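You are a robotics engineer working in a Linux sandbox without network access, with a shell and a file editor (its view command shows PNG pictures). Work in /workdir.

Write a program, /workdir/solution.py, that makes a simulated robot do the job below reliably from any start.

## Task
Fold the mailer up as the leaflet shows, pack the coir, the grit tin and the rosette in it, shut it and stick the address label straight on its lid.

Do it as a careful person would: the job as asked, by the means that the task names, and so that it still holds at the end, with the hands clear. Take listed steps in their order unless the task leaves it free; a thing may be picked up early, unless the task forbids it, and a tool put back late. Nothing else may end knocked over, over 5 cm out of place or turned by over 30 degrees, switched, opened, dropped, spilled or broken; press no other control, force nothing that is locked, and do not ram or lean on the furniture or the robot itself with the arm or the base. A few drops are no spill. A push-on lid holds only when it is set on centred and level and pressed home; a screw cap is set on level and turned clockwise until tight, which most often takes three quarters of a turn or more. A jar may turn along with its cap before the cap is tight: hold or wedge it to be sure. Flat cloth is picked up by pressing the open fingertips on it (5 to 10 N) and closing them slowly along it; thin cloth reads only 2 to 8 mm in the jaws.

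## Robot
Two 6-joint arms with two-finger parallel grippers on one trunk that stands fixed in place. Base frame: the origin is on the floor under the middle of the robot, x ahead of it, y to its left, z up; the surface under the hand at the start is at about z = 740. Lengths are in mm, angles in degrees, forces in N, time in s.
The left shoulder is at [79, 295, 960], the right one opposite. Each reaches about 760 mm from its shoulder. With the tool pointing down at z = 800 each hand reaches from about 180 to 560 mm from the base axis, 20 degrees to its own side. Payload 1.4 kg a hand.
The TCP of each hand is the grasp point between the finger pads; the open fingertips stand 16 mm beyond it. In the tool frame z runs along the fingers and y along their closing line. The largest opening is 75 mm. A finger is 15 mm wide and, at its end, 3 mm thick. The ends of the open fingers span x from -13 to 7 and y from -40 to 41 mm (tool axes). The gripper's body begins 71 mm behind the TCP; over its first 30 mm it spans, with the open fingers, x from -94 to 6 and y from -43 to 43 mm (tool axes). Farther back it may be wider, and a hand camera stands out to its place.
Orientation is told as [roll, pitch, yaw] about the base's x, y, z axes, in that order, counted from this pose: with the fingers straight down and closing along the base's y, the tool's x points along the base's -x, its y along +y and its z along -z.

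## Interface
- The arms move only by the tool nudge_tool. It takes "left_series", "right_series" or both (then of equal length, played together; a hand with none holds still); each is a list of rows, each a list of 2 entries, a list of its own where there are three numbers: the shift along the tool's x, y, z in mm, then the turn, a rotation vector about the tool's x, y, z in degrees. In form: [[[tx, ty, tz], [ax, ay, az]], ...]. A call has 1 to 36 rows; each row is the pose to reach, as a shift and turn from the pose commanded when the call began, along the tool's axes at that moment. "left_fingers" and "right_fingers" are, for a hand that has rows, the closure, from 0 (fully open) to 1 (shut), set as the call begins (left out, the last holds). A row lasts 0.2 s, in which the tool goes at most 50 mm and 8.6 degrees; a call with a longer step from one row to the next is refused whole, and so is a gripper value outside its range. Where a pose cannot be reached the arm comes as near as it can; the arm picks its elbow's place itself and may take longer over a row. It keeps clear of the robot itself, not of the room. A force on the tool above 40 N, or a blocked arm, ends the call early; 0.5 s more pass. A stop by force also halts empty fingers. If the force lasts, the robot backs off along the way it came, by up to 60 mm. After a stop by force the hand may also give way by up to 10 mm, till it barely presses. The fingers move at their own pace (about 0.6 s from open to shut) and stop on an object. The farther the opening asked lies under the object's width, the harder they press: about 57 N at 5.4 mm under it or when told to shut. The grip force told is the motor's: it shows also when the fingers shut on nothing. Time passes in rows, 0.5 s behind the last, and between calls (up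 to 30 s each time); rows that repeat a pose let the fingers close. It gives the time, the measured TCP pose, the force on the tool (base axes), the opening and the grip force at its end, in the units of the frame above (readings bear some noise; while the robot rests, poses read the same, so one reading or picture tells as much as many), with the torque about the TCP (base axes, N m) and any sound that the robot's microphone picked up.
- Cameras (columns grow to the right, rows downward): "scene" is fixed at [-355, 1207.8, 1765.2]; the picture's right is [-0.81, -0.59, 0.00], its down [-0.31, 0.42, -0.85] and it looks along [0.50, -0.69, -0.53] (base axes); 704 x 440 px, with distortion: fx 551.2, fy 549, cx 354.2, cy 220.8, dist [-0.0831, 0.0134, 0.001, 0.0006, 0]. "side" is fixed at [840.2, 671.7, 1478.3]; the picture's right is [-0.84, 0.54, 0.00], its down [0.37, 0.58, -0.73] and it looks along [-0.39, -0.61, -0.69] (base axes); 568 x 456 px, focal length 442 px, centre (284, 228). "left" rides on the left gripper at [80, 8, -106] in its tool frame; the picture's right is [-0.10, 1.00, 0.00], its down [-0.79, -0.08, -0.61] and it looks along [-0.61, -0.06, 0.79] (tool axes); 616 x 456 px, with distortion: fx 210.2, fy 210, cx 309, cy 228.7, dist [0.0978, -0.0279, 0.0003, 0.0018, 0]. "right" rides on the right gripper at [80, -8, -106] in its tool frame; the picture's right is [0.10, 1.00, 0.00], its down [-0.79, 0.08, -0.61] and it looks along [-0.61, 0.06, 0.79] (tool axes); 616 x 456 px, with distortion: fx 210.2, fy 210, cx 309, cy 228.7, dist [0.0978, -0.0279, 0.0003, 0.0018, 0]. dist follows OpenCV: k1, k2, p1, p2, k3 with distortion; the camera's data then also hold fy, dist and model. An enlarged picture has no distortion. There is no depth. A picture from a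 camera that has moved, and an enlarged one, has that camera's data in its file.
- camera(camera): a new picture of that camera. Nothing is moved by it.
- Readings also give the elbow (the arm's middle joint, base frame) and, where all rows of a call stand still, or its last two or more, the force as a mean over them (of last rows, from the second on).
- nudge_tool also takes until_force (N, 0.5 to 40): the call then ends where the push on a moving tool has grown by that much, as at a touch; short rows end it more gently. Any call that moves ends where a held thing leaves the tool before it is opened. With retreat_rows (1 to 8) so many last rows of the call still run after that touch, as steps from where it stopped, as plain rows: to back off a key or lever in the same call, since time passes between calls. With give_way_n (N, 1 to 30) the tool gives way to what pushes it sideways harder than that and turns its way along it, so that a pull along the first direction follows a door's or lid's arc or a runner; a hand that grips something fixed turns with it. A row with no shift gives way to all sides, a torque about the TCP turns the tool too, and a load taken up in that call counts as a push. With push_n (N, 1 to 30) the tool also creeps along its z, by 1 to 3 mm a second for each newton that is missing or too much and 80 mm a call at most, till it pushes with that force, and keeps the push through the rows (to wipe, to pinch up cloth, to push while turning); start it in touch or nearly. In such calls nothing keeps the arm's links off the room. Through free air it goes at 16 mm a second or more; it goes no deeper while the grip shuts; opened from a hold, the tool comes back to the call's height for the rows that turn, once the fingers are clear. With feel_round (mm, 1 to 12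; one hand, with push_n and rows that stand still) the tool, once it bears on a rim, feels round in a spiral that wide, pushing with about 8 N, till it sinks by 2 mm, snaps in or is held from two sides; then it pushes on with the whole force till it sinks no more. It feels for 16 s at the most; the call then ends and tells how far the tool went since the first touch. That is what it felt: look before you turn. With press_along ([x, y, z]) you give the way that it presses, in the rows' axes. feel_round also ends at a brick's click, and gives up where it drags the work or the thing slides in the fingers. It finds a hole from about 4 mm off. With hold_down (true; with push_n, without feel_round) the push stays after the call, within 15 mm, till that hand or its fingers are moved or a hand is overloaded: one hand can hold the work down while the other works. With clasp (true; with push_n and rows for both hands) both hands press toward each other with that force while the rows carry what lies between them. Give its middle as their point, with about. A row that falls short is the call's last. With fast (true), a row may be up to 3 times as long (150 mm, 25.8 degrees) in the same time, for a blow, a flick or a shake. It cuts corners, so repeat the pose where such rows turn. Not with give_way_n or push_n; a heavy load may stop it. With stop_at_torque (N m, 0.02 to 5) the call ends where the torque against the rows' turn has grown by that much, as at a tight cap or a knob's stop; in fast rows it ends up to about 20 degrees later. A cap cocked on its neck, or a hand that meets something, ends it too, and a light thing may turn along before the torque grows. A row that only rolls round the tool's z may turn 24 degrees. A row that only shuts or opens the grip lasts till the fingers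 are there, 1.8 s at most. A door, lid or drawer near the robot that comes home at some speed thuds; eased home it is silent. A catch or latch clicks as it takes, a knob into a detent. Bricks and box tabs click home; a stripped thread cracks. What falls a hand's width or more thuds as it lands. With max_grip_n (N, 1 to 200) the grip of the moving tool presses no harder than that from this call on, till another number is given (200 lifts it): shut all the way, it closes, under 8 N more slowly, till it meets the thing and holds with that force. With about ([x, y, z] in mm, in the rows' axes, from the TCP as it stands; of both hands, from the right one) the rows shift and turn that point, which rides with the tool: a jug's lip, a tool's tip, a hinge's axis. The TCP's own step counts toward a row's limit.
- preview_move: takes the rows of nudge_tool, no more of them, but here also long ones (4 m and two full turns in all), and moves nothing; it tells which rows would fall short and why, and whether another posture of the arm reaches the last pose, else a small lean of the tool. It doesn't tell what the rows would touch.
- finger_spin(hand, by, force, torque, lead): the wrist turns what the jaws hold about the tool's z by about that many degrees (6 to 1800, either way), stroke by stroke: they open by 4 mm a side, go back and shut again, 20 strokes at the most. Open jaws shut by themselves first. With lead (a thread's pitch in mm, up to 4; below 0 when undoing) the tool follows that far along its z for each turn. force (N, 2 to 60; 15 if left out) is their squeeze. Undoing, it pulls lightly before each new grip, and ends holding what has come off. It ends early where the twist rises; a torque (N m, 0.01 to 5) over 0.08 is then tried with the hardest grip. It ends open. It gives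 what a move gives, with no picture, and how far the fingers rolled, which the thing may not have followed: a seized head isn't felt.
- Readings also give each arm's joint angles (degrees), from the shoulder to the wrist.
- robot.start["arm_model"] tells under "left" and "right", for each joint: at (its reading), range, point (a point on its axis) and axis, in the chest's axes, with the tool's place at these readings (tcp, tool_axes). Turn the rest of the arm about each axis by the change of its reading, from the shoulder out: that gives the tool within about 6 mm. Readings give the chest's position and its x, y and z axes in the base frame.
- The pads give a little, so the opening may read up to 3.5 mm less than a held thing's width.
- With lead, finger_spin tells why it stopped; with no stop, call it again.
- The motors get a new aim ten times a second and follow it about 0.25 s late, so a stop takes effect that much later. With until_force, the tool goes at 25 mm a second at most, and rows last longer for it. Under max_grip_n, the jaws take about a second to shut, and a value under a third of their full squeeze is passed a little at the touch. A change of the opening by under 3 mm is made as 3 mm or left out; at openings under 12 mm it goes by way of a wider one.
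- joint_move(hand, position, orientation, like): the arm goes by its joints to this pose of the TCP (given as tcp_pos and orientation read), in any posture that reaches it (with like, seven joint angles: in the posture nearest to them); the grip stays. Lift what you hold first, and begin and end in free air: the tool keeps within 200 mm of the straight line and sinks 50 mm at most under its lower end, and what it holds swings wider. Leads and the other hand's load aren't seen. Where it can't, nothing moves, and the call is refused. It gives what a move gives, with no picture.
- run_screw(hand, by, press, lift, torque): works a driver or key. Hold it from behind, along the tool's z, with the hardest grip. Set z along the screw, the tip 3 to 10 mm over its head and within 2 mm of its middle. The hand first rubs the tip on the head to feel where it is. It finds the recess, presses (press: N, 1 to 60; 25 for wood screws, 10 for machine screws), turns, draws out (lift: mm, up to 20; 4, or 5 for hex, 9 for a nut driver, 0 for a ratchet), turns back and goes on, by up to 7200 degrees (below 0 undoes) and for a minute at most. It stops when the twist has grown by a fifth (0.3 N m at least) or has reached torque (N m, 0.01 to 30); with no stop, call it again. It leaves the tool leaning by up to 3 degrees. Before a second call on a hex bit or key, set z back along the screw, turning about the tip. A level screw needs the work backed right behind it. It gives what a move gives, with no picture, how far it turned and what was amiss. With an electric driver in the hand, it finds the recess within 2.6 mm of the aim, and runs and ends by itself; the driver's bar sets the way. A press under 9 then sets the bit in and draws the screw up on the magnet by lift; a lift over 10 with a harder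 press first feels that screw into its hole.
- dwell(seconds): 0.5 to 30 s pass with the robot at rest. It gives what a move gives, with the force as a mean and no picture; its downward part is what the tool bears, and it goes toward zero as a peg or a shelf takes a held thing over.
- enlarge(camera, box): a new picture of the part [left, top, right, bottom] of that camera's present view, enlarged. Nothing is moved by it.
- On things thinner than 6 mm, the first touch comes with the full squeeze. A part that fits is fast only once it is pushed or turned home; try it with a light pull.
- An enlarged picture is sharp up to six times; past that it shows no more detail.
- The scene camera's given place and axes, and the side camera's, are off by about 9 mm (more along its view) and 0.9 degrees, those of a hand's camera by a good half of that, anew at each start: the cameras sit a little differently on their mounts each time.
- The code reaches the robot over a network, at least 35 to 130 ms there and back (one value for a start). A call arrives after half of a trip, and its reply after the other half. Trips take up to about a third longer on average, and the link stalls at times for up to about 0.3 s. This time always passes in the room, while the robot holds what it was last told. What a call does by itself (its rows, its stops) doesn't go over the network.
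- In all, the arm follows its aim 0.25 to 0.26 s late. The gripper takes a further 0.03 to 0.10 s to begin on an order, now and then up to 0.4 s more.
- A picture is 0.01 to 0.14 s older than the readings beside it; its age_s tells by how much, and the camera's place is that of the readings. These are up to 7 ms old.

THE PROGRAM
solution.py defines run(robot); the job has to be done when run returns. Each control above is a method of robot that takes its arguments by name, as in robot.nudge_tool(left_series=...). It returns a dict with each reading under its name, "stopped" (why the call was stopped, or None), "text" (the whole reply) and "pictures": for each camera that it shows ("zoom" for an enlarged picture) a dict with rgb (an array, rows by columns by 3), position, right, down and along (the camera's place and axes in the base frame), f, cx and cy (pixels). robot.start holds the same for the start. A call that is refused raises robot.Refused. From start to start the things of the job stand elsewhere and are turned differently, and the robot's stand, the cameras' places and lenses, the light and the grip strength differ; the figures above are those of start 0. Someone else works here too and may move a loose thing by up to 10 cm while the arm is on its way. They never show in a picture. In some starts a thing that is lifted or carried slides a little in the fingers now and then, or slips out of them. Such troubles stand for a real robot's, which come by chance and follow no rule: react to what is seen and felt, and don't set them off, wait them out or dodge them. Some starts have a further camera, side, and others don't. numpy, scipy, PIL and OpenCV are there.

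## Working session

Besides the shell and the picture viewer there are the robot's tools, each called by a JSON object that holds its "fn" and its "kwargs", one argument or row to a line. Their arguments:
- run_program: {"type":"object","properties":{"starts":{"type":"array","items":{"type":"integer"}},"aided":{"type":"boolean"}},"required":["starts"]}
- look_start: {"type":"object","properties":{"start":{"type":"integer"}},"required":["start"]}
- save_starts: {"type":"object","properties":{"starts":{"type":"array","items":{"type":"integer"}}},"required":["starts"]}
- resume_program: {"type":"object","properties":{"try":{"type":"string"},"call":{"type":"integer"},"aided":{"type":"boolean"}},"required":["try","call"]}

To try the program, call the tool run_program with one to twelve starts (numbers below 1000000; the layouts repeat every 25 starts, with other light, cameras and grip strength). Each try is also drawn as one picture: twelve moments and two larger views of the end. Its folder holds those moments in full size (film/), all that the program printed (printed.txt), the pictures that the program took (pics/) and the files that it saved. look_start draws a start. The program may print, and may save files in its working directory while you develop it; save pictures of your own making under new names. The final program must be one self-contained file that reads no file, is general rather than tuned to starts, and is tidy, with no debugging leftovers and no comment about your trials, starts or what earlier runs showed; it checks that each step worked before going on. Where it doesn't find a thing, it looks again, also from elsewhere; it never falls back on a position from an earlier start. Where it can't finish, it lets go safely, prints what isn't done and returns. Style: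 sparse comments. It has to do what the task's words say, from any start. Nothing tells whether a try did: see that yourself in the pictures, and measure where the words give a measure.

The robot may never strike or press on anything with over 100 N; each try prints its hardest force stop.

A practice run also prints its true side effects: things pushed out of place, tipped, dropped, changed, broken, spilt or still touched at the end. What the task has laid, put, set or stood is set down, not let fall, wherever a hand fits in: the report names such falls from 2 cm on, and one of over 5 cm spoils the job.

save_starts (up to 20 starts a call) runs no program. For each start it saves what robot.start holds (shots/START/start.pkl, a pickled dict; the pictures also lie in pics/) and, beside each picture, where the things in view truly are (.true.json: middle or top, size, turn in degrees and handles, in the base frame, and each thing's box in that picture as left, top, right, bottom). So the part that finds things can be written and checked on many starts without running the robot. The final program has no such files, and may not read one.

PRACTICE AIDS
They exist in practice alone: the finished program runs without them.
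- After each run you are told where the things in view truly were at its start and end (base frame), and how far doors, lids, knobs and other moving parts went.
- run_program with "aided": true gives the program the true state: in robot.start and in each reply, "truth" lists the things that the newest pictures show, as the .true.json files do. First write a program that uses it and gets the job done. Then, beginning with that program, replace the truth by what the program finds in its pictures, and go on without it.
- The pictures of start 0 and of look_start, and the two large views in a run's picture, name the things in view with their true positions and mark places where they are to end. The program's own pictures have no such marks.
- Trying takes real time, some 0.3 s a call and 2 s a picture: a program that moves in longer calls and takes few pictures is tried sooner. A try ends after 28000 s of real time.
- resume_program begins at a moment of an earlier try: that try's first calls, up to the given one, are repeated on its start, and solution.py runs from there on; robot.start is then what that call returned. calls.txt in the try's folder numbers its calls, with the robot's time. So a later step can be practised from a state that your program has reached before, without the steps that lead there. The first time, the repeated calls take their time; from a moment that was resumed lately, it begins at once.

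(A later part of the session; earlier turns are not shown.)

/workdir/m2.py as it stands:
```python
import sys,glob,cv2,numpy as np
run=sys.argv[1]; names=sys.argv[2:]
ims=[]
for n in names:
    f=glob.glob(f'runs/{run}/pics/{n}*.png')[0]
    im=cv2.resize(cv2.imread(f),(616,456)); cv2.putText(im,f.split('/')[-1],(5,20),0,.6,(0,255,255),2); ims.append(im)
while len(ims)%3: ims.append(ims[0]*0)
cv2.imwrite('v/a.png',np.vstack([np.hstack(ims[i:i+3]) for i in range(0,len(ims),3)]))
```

View /workdir/v/a.png

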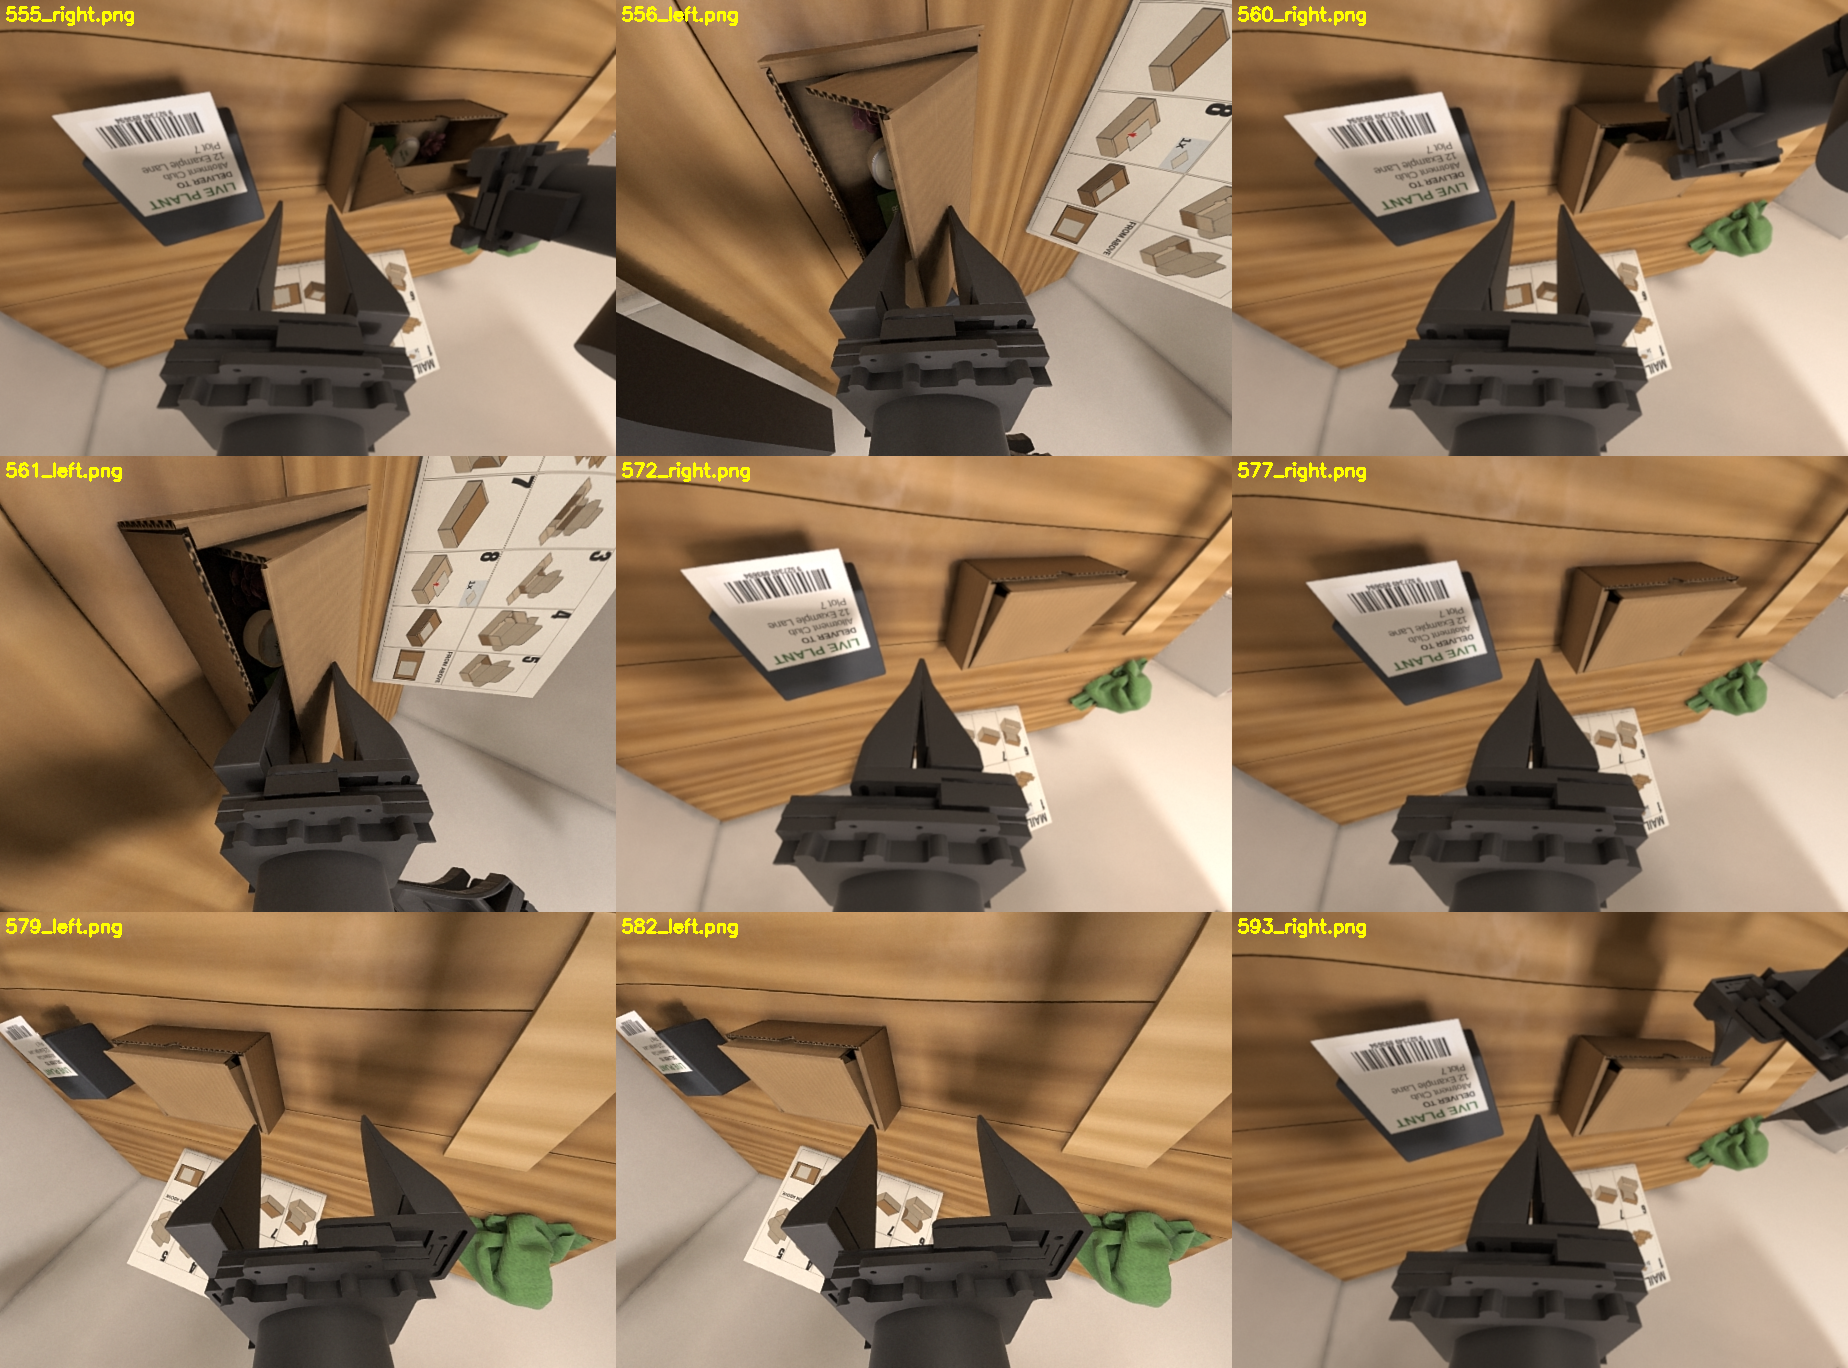

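```bash
cd /workdir && ls runs/183_start1011/pics | grep png | tail -42 | tr '\n' ' '
```

```text
362_right.png 365_left.png 379_right.png 382_left.png 390_left.png 404_right.png 407_left.png 415_left.png 429_right.png 432_left.png 438_left.png 439_left.png 442_right.png 449_left.png 452_left.png 461_left.png 476_left.png 481_left.png 488_right.png 491_right.png 493_right.png 502_right.png 516_right.png 518_right.png 527_right.png 530_right.png 533_right.png 538_left.png 540_right.png 548_left.png 551_left.png 555_right.png 556_left.png 560_right.png 561_left.png 572_right.png 577_right.png 579_left.png 582_left.png 593_right.png 595_left.png 598_left.png 
```

```bash
cd /workdir && python3 - <<'EOF'
import cv2,numpy as np
ims=[]
for n in ('439_left','538_left','551_left','556_left','561_left','572_right'):
    im=cv2.imread(f'runs/183_start1011/pics/{n}.png')
    x0={'439_left':130,'538_left':100,'551_left':100,'556_left':100,'561_left':100,'572_right':290}[n]
    im=cv2.resize(im[0:270,x0:x0+320],(640,540),interpolation=cv2.INTER_CUBIC); im=(255*(im/255.)**.7).astype(np.uint8); cv2.putText(im,n,(5,20),0,.6,(0,255,255),2); ims.append(im)
cv2.imwrite('v/a.png',np.vstack([np.hstack(ims[i:i+3]) for i in (0,3)]))
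EOF
```

```text
(no output)
```

View /workdir/v/a.png

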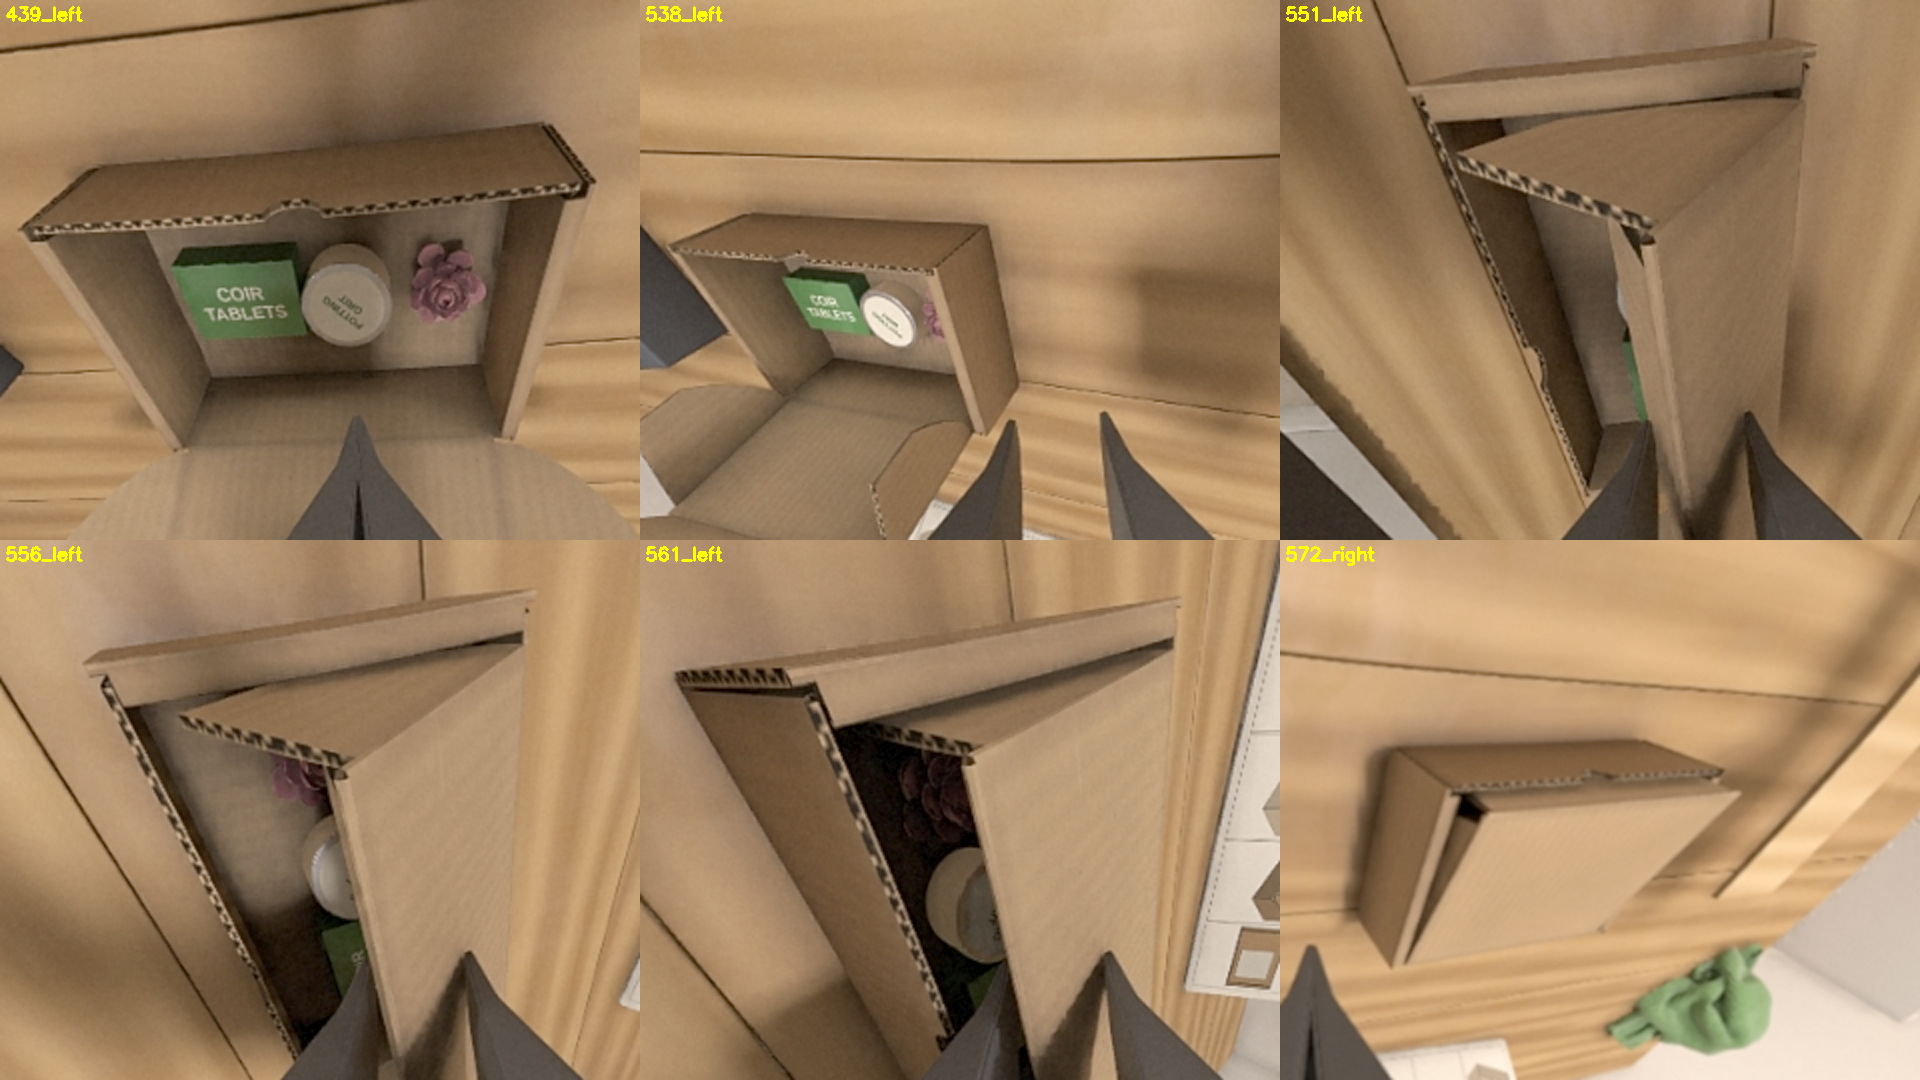

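```bash
cd /workdir && python3 m2.py 183_start1004 051 054 073 094 114 133 162 164 224 244 278 294; sed -n 40,160p runs/183_start1004/calls.txt | awk '{printf "%s:%s%s ", $1,$2,($4=="camera"?"C":"")}'
```

```text
40:65.3 41:66.7 42:69.2 43:69.3C 44:72.5 45:72.6C 46:74.3 47:75.3 48:76.2 49:77.7 50:79.0 51:81.0 52:81.9 53:83.5 54:84.5 55:85.5 56:86.5 57:93.2 58:94.4 59:96.0 60:97.8 61:97.8C 62:99.5 63:100.6 64:101.4 65:103.0 66:104.2 67:106.2 68:107.2 69:108.8 70:109.9 71:110.9 72:111.9 73:112.9 74:119.5 75:120.5 76:122.1 77:123.8 78:123.9C 79:125.6 80:126.6 81:127.6 82:128.5 83:130.1 84:131.3 85:133.3 86:134.3 87:135.9 88:136.9 89:137.9 90:138.9 91:145.5 92:146.7 93:148.3 94:150.0 95:150.1C 96:151.8 97:152.8 98:153.6 99:155.2 100:156.4 101:158.4 102:159.4 103:161.0 104:162.0 105:163.0 106:164.0 107:170.7 108:171.9 109:173.5 110:175.2 111:175.2C 112:177.0 113:178.0 114:178.8 115:180.3 116:181.5 117:183.5 118:184.5 119:186.1 120:187.1 121:188.1 122:189.1 123:190.1 124:196.7 125:202.1 126:203.6 127:205.2 128:208.8 129:209.8 130:210.6 131:211.4 132:212.6 133:214.7 134:215.9 135:217.5 136:217.6C 137:223.7 138:223.8C 139:229.3 140:229.4C 141:231.7 142:233.3 143:234.5 144:236.1 145:237.2 146:238.2 147:239.2 148:240.2 149:241.6 150:244.3 151:244.4C 152:247.1 153:248.1 154:248.2C 155:250.5 156:252.3 157:253.5 158:255.1 159:256.3 160:257.3 
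```

View /workdir/v/a.png

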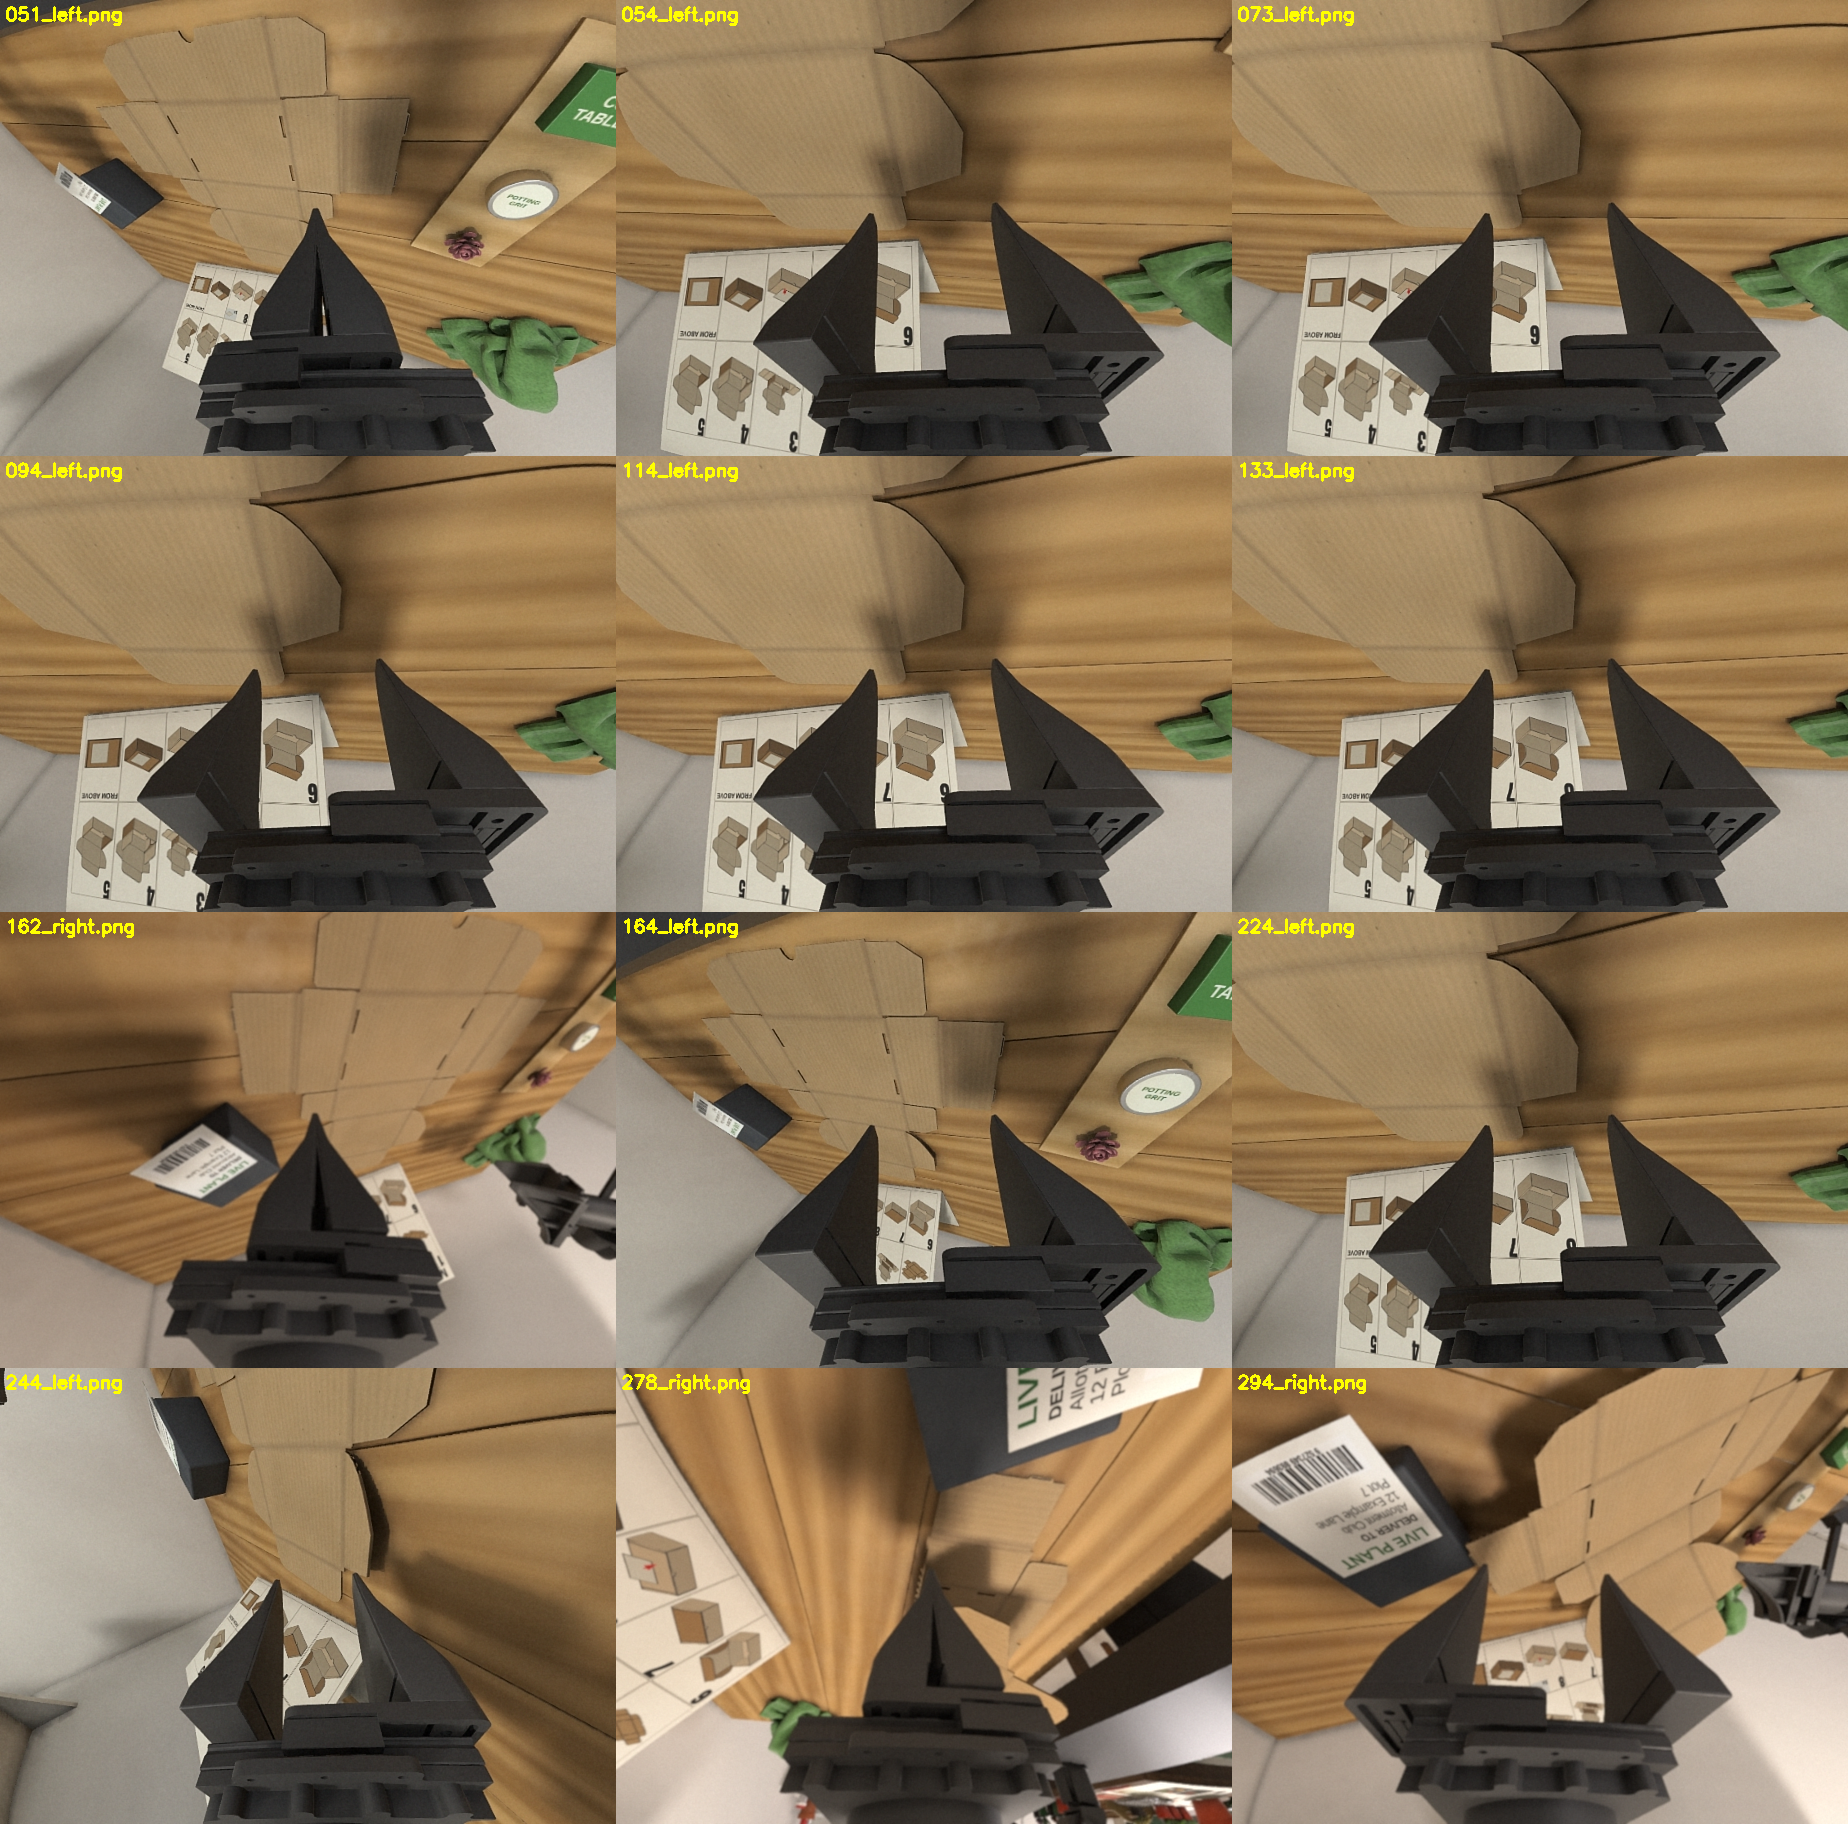

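```bash
cd /workdir && python3 m2.py 183_start1004 307 311 316 318 321 329 332 339 346 349 354 357; sed -n 215,431p runs/183_start1004/calls.txt | awk '{printf "%s:%s%s ", $1,$2,($4=="camera"?"C":"")}'
```

```text
215:339.2 216:340.2 217:341.2 218:342.2 219:343.8 220:344.8 221:345.8 222:346.8 223:348.6 224:350.2 225:354.2 226:355.2 227:356.6 228:358.3 229:359.5 230:360.9 231:367.3 232:369.3 233:372.0 234:373.2 235:374.8 236:376.0 237:377.4 238:381.0 239:383.0 240:385.4 241:388.2 242:388.3C 243:408.1 244:409.3 245:410.1 246:411.1 247:412.1 248:413.5 249:416.5 250:417.7 251:418.7 252:421.3 253:423.7 254:427.4 255:430.6 256:430.7C 257:457.9 258:458.9 259:459.9 260:462.1 261:463.3 262:464.5 263:465.7 264:466.9 265:468.1 266:470.9 267:474.2 268:474.3C 269:496.8 270:497.8 271:497.9C 272:503.3 273:504.9 274:506.1 275:507.7 276:507.8C 277:510.0 278:510.0C 279:513.1 280:514.7 281:514.8C 282:518.1 283:519.1 284:522.1 285:529.9 286:531.5 287:534.5 288:534.6C 289:548.5 290:551.7 291:551.8C 292:579.5 293:582.6 294:590.5 295:591.9 296:594.9 297:595.0C 298:598.4 299:601.4 300:609.2 301:610.2 302:613.2 303:613.3C 304:625.6 305:629.0 306:629.1C 307:632.3 308:633.5 309:635.7 310:639.7 311:639.8C 312:671.4 313:671.5C 314:680.3 315:681.3 316:682.3 317:683.3 318:685.5 319:686.6 320:687.8 321:689.0 322:691.5 323:693.0 324:693.1C 325:696.6 326:698.2 327:699.4 328:701.0 329:701.0C 330:703.3 331:703.4C 332:706.5 333:707.5 334:710.3 335:718.2 336:719.0 337:722.0 338:722.0C 339:725.2 340:727.0 341:727.8 342:729.0 343:736.8 344:739.8 345:739.9C 346:743.3 347:744.3 348:746.1 349:747.1 350:748.3 351:755.9 352:758.9 353:759.0C 354:761.7 355:762.9 356:765.3 357:768.5 358:768.6C 359:777.5 360:777.6C 361:787.1 362:788.0 363:789.0 364:791.2 365:792.5 366:793.7 367:794.9 368:797.2 369:798.9 370:798.9C 371:802.4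 372:804.0 373:805.1 374:806.7 375:806.8C 376:809.1 377:809.2C 378:811.9 379:813.5 380:813.5C 381:816.6 382:819.4 383:827.3 384:828.0 385:831.0 386:831.1C 387:834.3 388:837.2 389:845.0 390:848.0 391:848.1C 392:851.4 393:853.0 394:859.0 395:862.0 396:862.1C 397:864.8 398:867.2 399:867.3C 400:869.9 401:871.5 402:871.5C 403:876.8 404:882.8 405:886.6 406:886.7C 407:891.9 408:897.9 409:901.8 410:901.9C 411:906.7 412:912.7 413:916.5 414:916.6C 415:919.9 416:919.9C 417:922.9 418:923.9 419:924.9 420:925.9 421:926.9 422:927.8 423:929.0 424:931.0 425:932.2 426:933.8 427:937.0 428:937.1C 429:939.5 430:942.3 431:943.5 
```

View /workdir/v/a.png

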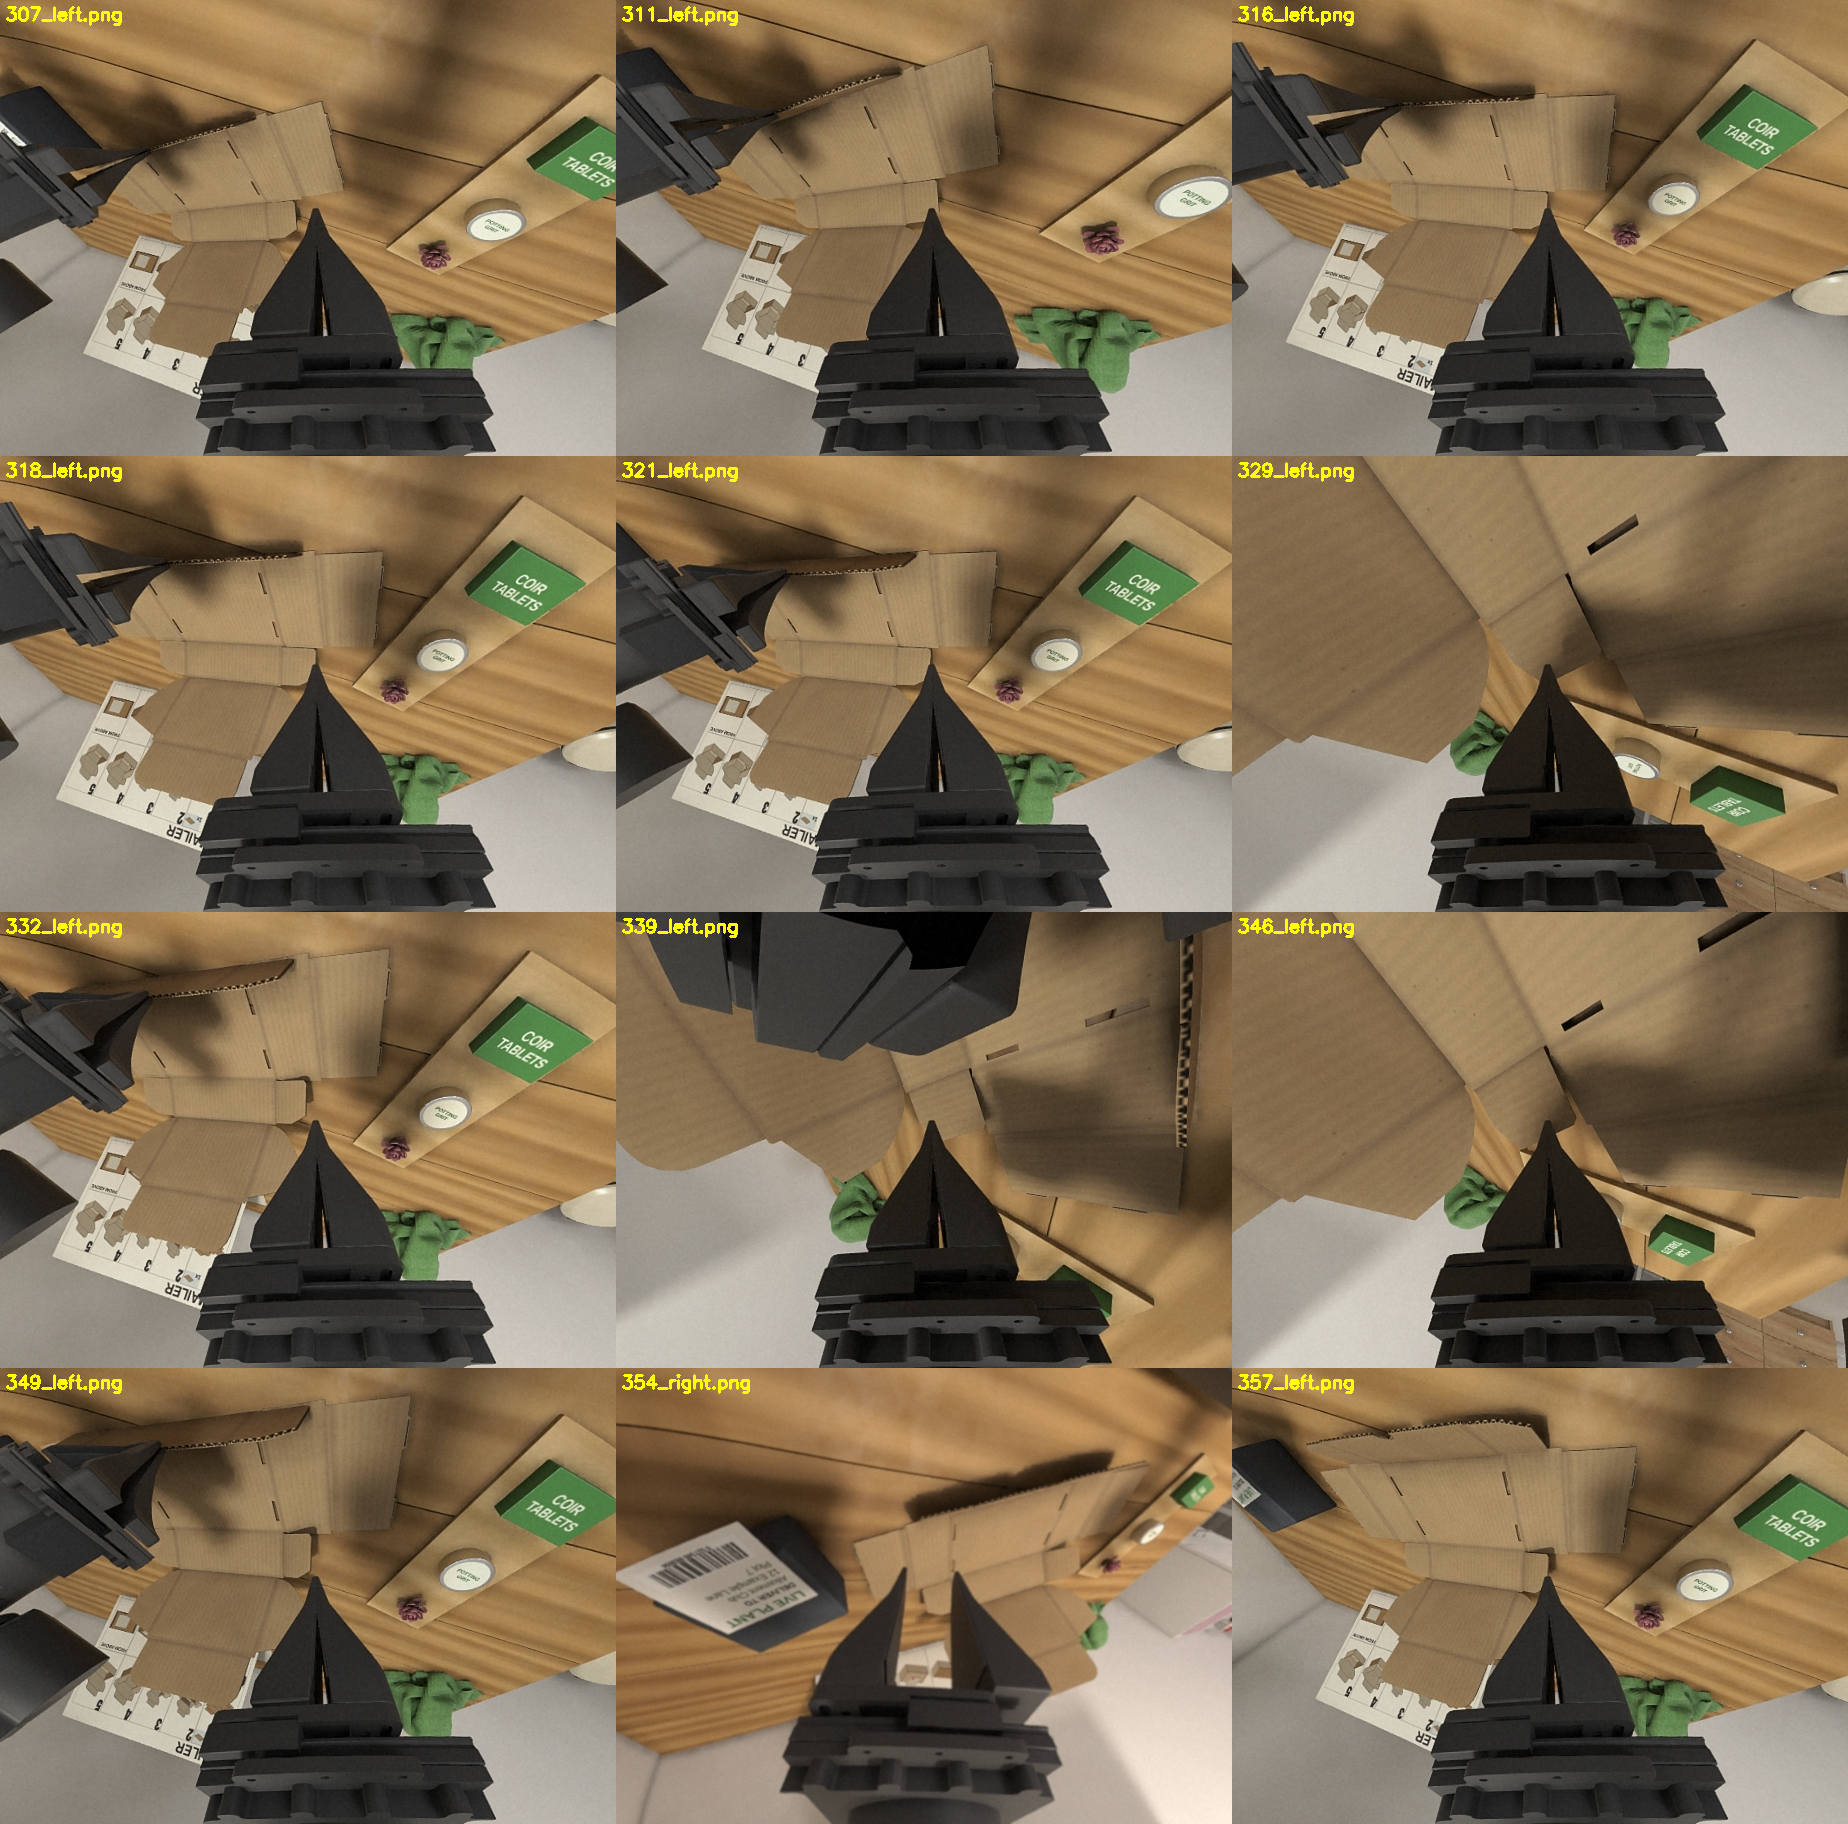

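```bash
cd /workdir && for r in 1000 1001 1002 1003 1005 1006 1007 1008 1009 1010 1011; do echo $r $(ls runs/183_start$r/pics | grep png | sed -n 27,40p | sed 's/.png//' | tr '\n' ' '); done; ls runs/183_start1004/film; W=200 ./sg 182_start79 take_wing raise_front | head -80
```

```text
1000 066_left 070_left 092_left 129_right 144_right 148_right 151_right 164_left 169_left 172_left 179_left 185_left 188_left 193_left
1001 056_left 077_left 109_right 125_right 128_right 132_right 148_left 156_left 158_left 167_left 174_left 177_left 180_left 185_left
1002 056_left 070_left 073_left 095_left 128_right 144_right 147_right 151_right 164_left 170_left 172_left 180_left 186_left 190_left
1003 066_left 069_left 083_left 085_left 107_left 142_right 157_right 161_right 164_right 178_left 180_left 186_left 188_left 196_left
1005 054_left 058_left 071_left 074_right 096_right 132_left 147_left 151_left 154_left 170_right 176_right 178_right 181_right 188_right
1006 069_left 072_right 091_right 124_left 141_left 145_left 149_left 163_right 165_right 172_right 174_right 184_right 186_right 189_right
1007 054_left 076_left 110_right 126_right 129_right 133_right 146_left 148_left 154_left 156_left 163_left 169_left 172_left 175_left
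1008 065_left 068_left 090_left 122_right 138_right 141_right 144_right 159_left 165_left 167_left 174_left 180_left 183_left 186_left
1009 043_left 046_left 048_right 051_left 063_left 067_left 080_left 084_left 097_left 100_left 121_left 153_right 171_right 185_left
1010 055_left 069_left 071_left 091_left 124_right 139_right 143_right 146_right 162_left 168_left 170_left 177_left 184_left 187_left
1011 055_left 068_left 071_left 084_left 087_left 108_left 143_right 160_right 164_right 167_right 184_left 187_left 192_left 194_left
00_0s.png
01_42s.png
02_73s.png
03_112s.png
04_145s.png
05_202s.png
06_255s.png
07_358s.png
08_458s.png
09_708s.png
10_831s.png
11_944s.png
== take_wing /32 t=41
33 drag:32 trav L 10 136 91 F -1 0 3 w0 R 15 130 94 F -9 5 0 w0
34 drag:32 trav L 10 135 91 F 0 1 2 w0 R 7 136 88 F 9 -7 -1 w0
35 drag:32 LOOK L q0.43 err -1 -1 r-0.2 t0 
36 drag:34 go L 10 132 16 F -1 0 3 w0 R 6 135 15 F -2 2 1 w0
37 drag:35 feel L 10 132 5 F 0 1 3 w0
38 drag:35 feel L 9 132 3 F 0 1 9 w0
39 drag:35 feel R 5 135 5 F -1 1 6 w0
40 drag:35 feel R 5 135 5 F 1 0 12 w0
41 drag:40 shif L 12 110 4 F -3 4 8 w0 R -1 144 4 F 4 -5 8 w0 x=315 y=110 yaw=5
42 drag:40 shif L 11 110 3 F -4 5 7 w0 R 0 147 3 F 4 -8 9 w0 y=101 yaw=3
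43 drag:40 shif L 11 110 4 F -5 3 9 w0 R -2 149 3 F 4 -8 8 w0
44 drag:42 shif L 25 112 66 F 0 0 -3 w0 R -10 169 64 F 0 -1 -2 w0 x=311 y=94
45 drag:43 trav L -40 205 172 F -1 -1 -3 w0 R -55 229 175 F 3 -3 1 w0
46 drag:43 LOOK L q0.46 err -1 0 r-0.7 t0 
47 approach:74 trav L 200 123 85 F 2 0 2 w74.9
48 pry:51 LOOK L q0.45 err 0 -3 r-0.7 t0 
49 pry:51 go L 199 120 27 F -1 2 2 w74.9
50 pry:51 sett L 207 118 25 F -8 2 1 w74.9
51 pry:51 go L 205 118 14 F -1 1 4 w74.9
52 pry:51 feel L 206 118 5 F -2 1 8 w74.5
53 pry:51 feel L 206 119 5 F 1 0 12 w74.5
54 pry:53 shif L 204 110 4 F -8 5 6 w75.1
55 pry:54 shif L 205 111 4 F 1 0 7 w74.9
56 pry:55 shif L 204 112 1 F -3 1 20 w74.7
57 pry:58 turn L 204 111 1 F -7 1 22 w74.7
58 pry:58 turn L 204 111 1 F -6 5 22 w74.7
59 pry:58 turn L 204 110 1 F -7 8 23 w74.5
60 pry:60 jaws L 204 110 1 F -3 8 22 w73.6
61 pry:62 turn L 206 108 23 F -1 -3 18 w62.6 Lwin=44
62 pry:63 jaws L 207 112 27 F -5 1 20 w73.6 Lwin=18
63 pry:63 shif L 205 119 40 F 7 -4 -2 w74.5
64 approach:74 trav L 198 171 98 F -11 -4 0 w45.5
65 pinch_wing:71 LOOK L q0.49 err -2 1 r-0.5 t0 Lwin=20/18
66 pinch_wing:73 go L 197 157 32 F -5 -2 3 w45.5
67 pinch_wing:73 sett L 195 156 28 F 8 4 -3 w45.5
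68 pinch_wing:73 sett L 197 156 29 F 1 1 -3 w45.5
69 pinch_wing:73 feel L 197 156 21 F -7 -1 2 w45.5
70 pinch_wing:73 feel L 197 155 21 F -10 -1 7 w45.4
71 pinch_wing:75 go L 198 155 22 F 9 7 2 w45.4
72 pinch_wing:75 sett L 198 155 22 F 9 6 0 w45.4
73 pinch_wing:75 sett L 198 155 23 F 10 6 -1 w45.5
74 pinch_wing:75 shif L 195 127 22 F 10 9 2 w45.5
75 pinch_wing:77 jaws L 196 128 26 F 5 3 -1 w2.2 Lwin=32 y=86
== raise_back /75 t=115
76 raise_back:113 trav R -44 33 73 F -3 7 0 w0
77 raise_back:113 trav R -37 28 69 F -4 6 1 w0
78 raise_back:115 go R -37 29 14 F 0 0 3 w0
79 raise_back:115 hold R -36 30 6 F -2 0 9 w0
80 raise_back:115 hold R -36 30 7 F -5 4 12 w0
81 raise_back:115 hold R -38 30 5 F -4 -2 21 w0
82 raise_back:116 go L 142 136 103 F -4 -3 3 w2 back=43 lid=6 Lwin=17 x=315
83 raise_back:116 unho R -36 26 31 F 1 -1 -4 w0 lid=4 y=83
84 raise_back:118 go L 145 139 102 F -7 -3 1 w2 R -20 28 43 F -4 5 2 w0 Lwin=20 Rout=-3 x=367 y=92 yaw=7
85 raise_back:118 go R -23 32 18 F -1 0 4 w0 tilt=2
86 raise_back:118 hold R -23 31 6 F -1 1 6 w0 Rout=0 tilt=0
87 raise_back:118 hold R -23 31 6 F -5 4 11 w0
88 raise_back:118 hold R -25 33 4 F -3 -1 22 w0
89 raise_back:119 go L 41 140 123 F -2 9 13 w2.2 back=90 lid=19 Lwin=4
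90 raise_back:119 unho R -34 39 25 F 5 -5 -3 w0
91 raise_back:120 go R -30 206 130 F 0 1 -4 w0
92 raise_back:121 go L -13 140 92 F -6 14 11 w2.5 R 51 214 130 F -7 2 -1 w0 Lwin=-5 x=370
== crease_back /92 t=153
93 crease_back:125 LOOK R q0.26 err -2 -1 r-0.5 t0 back=109/89? lid=45/20? Lwin=-6/-5
out 6.849656361638223
94 crease_back:130 go R 5 52 62 F -8 4 6 w0 back=135 lid=15 Lwin=-8 x=380
95 crease_back:132 go L -34 141 83 F 0 6 -5 w2.2 R -3 51 53 F 2 -3 22 w0 back=142 lid=2 Lbe=-10 Rbe=-10 !! left h..(row 5: joint 6 at its end ; short by 3.0 mm and 1.0 degrees)
96 crease_back:132 go L -38 141 76 F -4 9 3 w2.2 R 1 51 42 F 0 -1 11 w0 back=150 lid=-8 Lbe=-33 Rbe=-33 !! row 9 (right hand): FORCE at 41 N 
97 crease_back:132 go L -40 140 73 F -8 15 8 w2.2 R -3 53 35 F 2 0 22 w0 back=153 lid=-11 Lbe=-43 Rbe=-43 !! left h..(row 4: joint 6 at its end ; short by 4.0 mm and 1.0 degrees)
98 crease_back:132 go L -43 141 65 F -5 8 4 w2.2 R -4 51 27 F 2 0 13 w0 back=162 lid=-22 Rbe=-78 !! left h..(row 7: joint 6 at its end ; short by 3.0 mm and 1.0 degrees) !! row 8 (right hand): FORCE a
99 crease_back:132 go L -44 141 63 F -2 0 3 w2.2 R -7 55 14 F 3 -2 35 w0
100 crease_back:133 go L -43 141 65 F -7 6 10 w2.2 !! row 2 (right hand): FORCE at 40 N 
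101 crease_back:134 go L -21 141 95 F 1 0 -2 w2.2 R 55 41 81 F -3 2 1 w0 back=133 lid=-8 Lwin=8 Rbe=-43 x=355 y=89 yaw=-2
102 crease_back:134 go R 153 204 162 F -4 3 -2 w0
103 crease_back:135 go L 69 151 138 F -5 -2 1 w2.2 lid=-3 Lout=2 x=358 y=82 yaw=7 tilt=6
== raise_front /103 t=194
```

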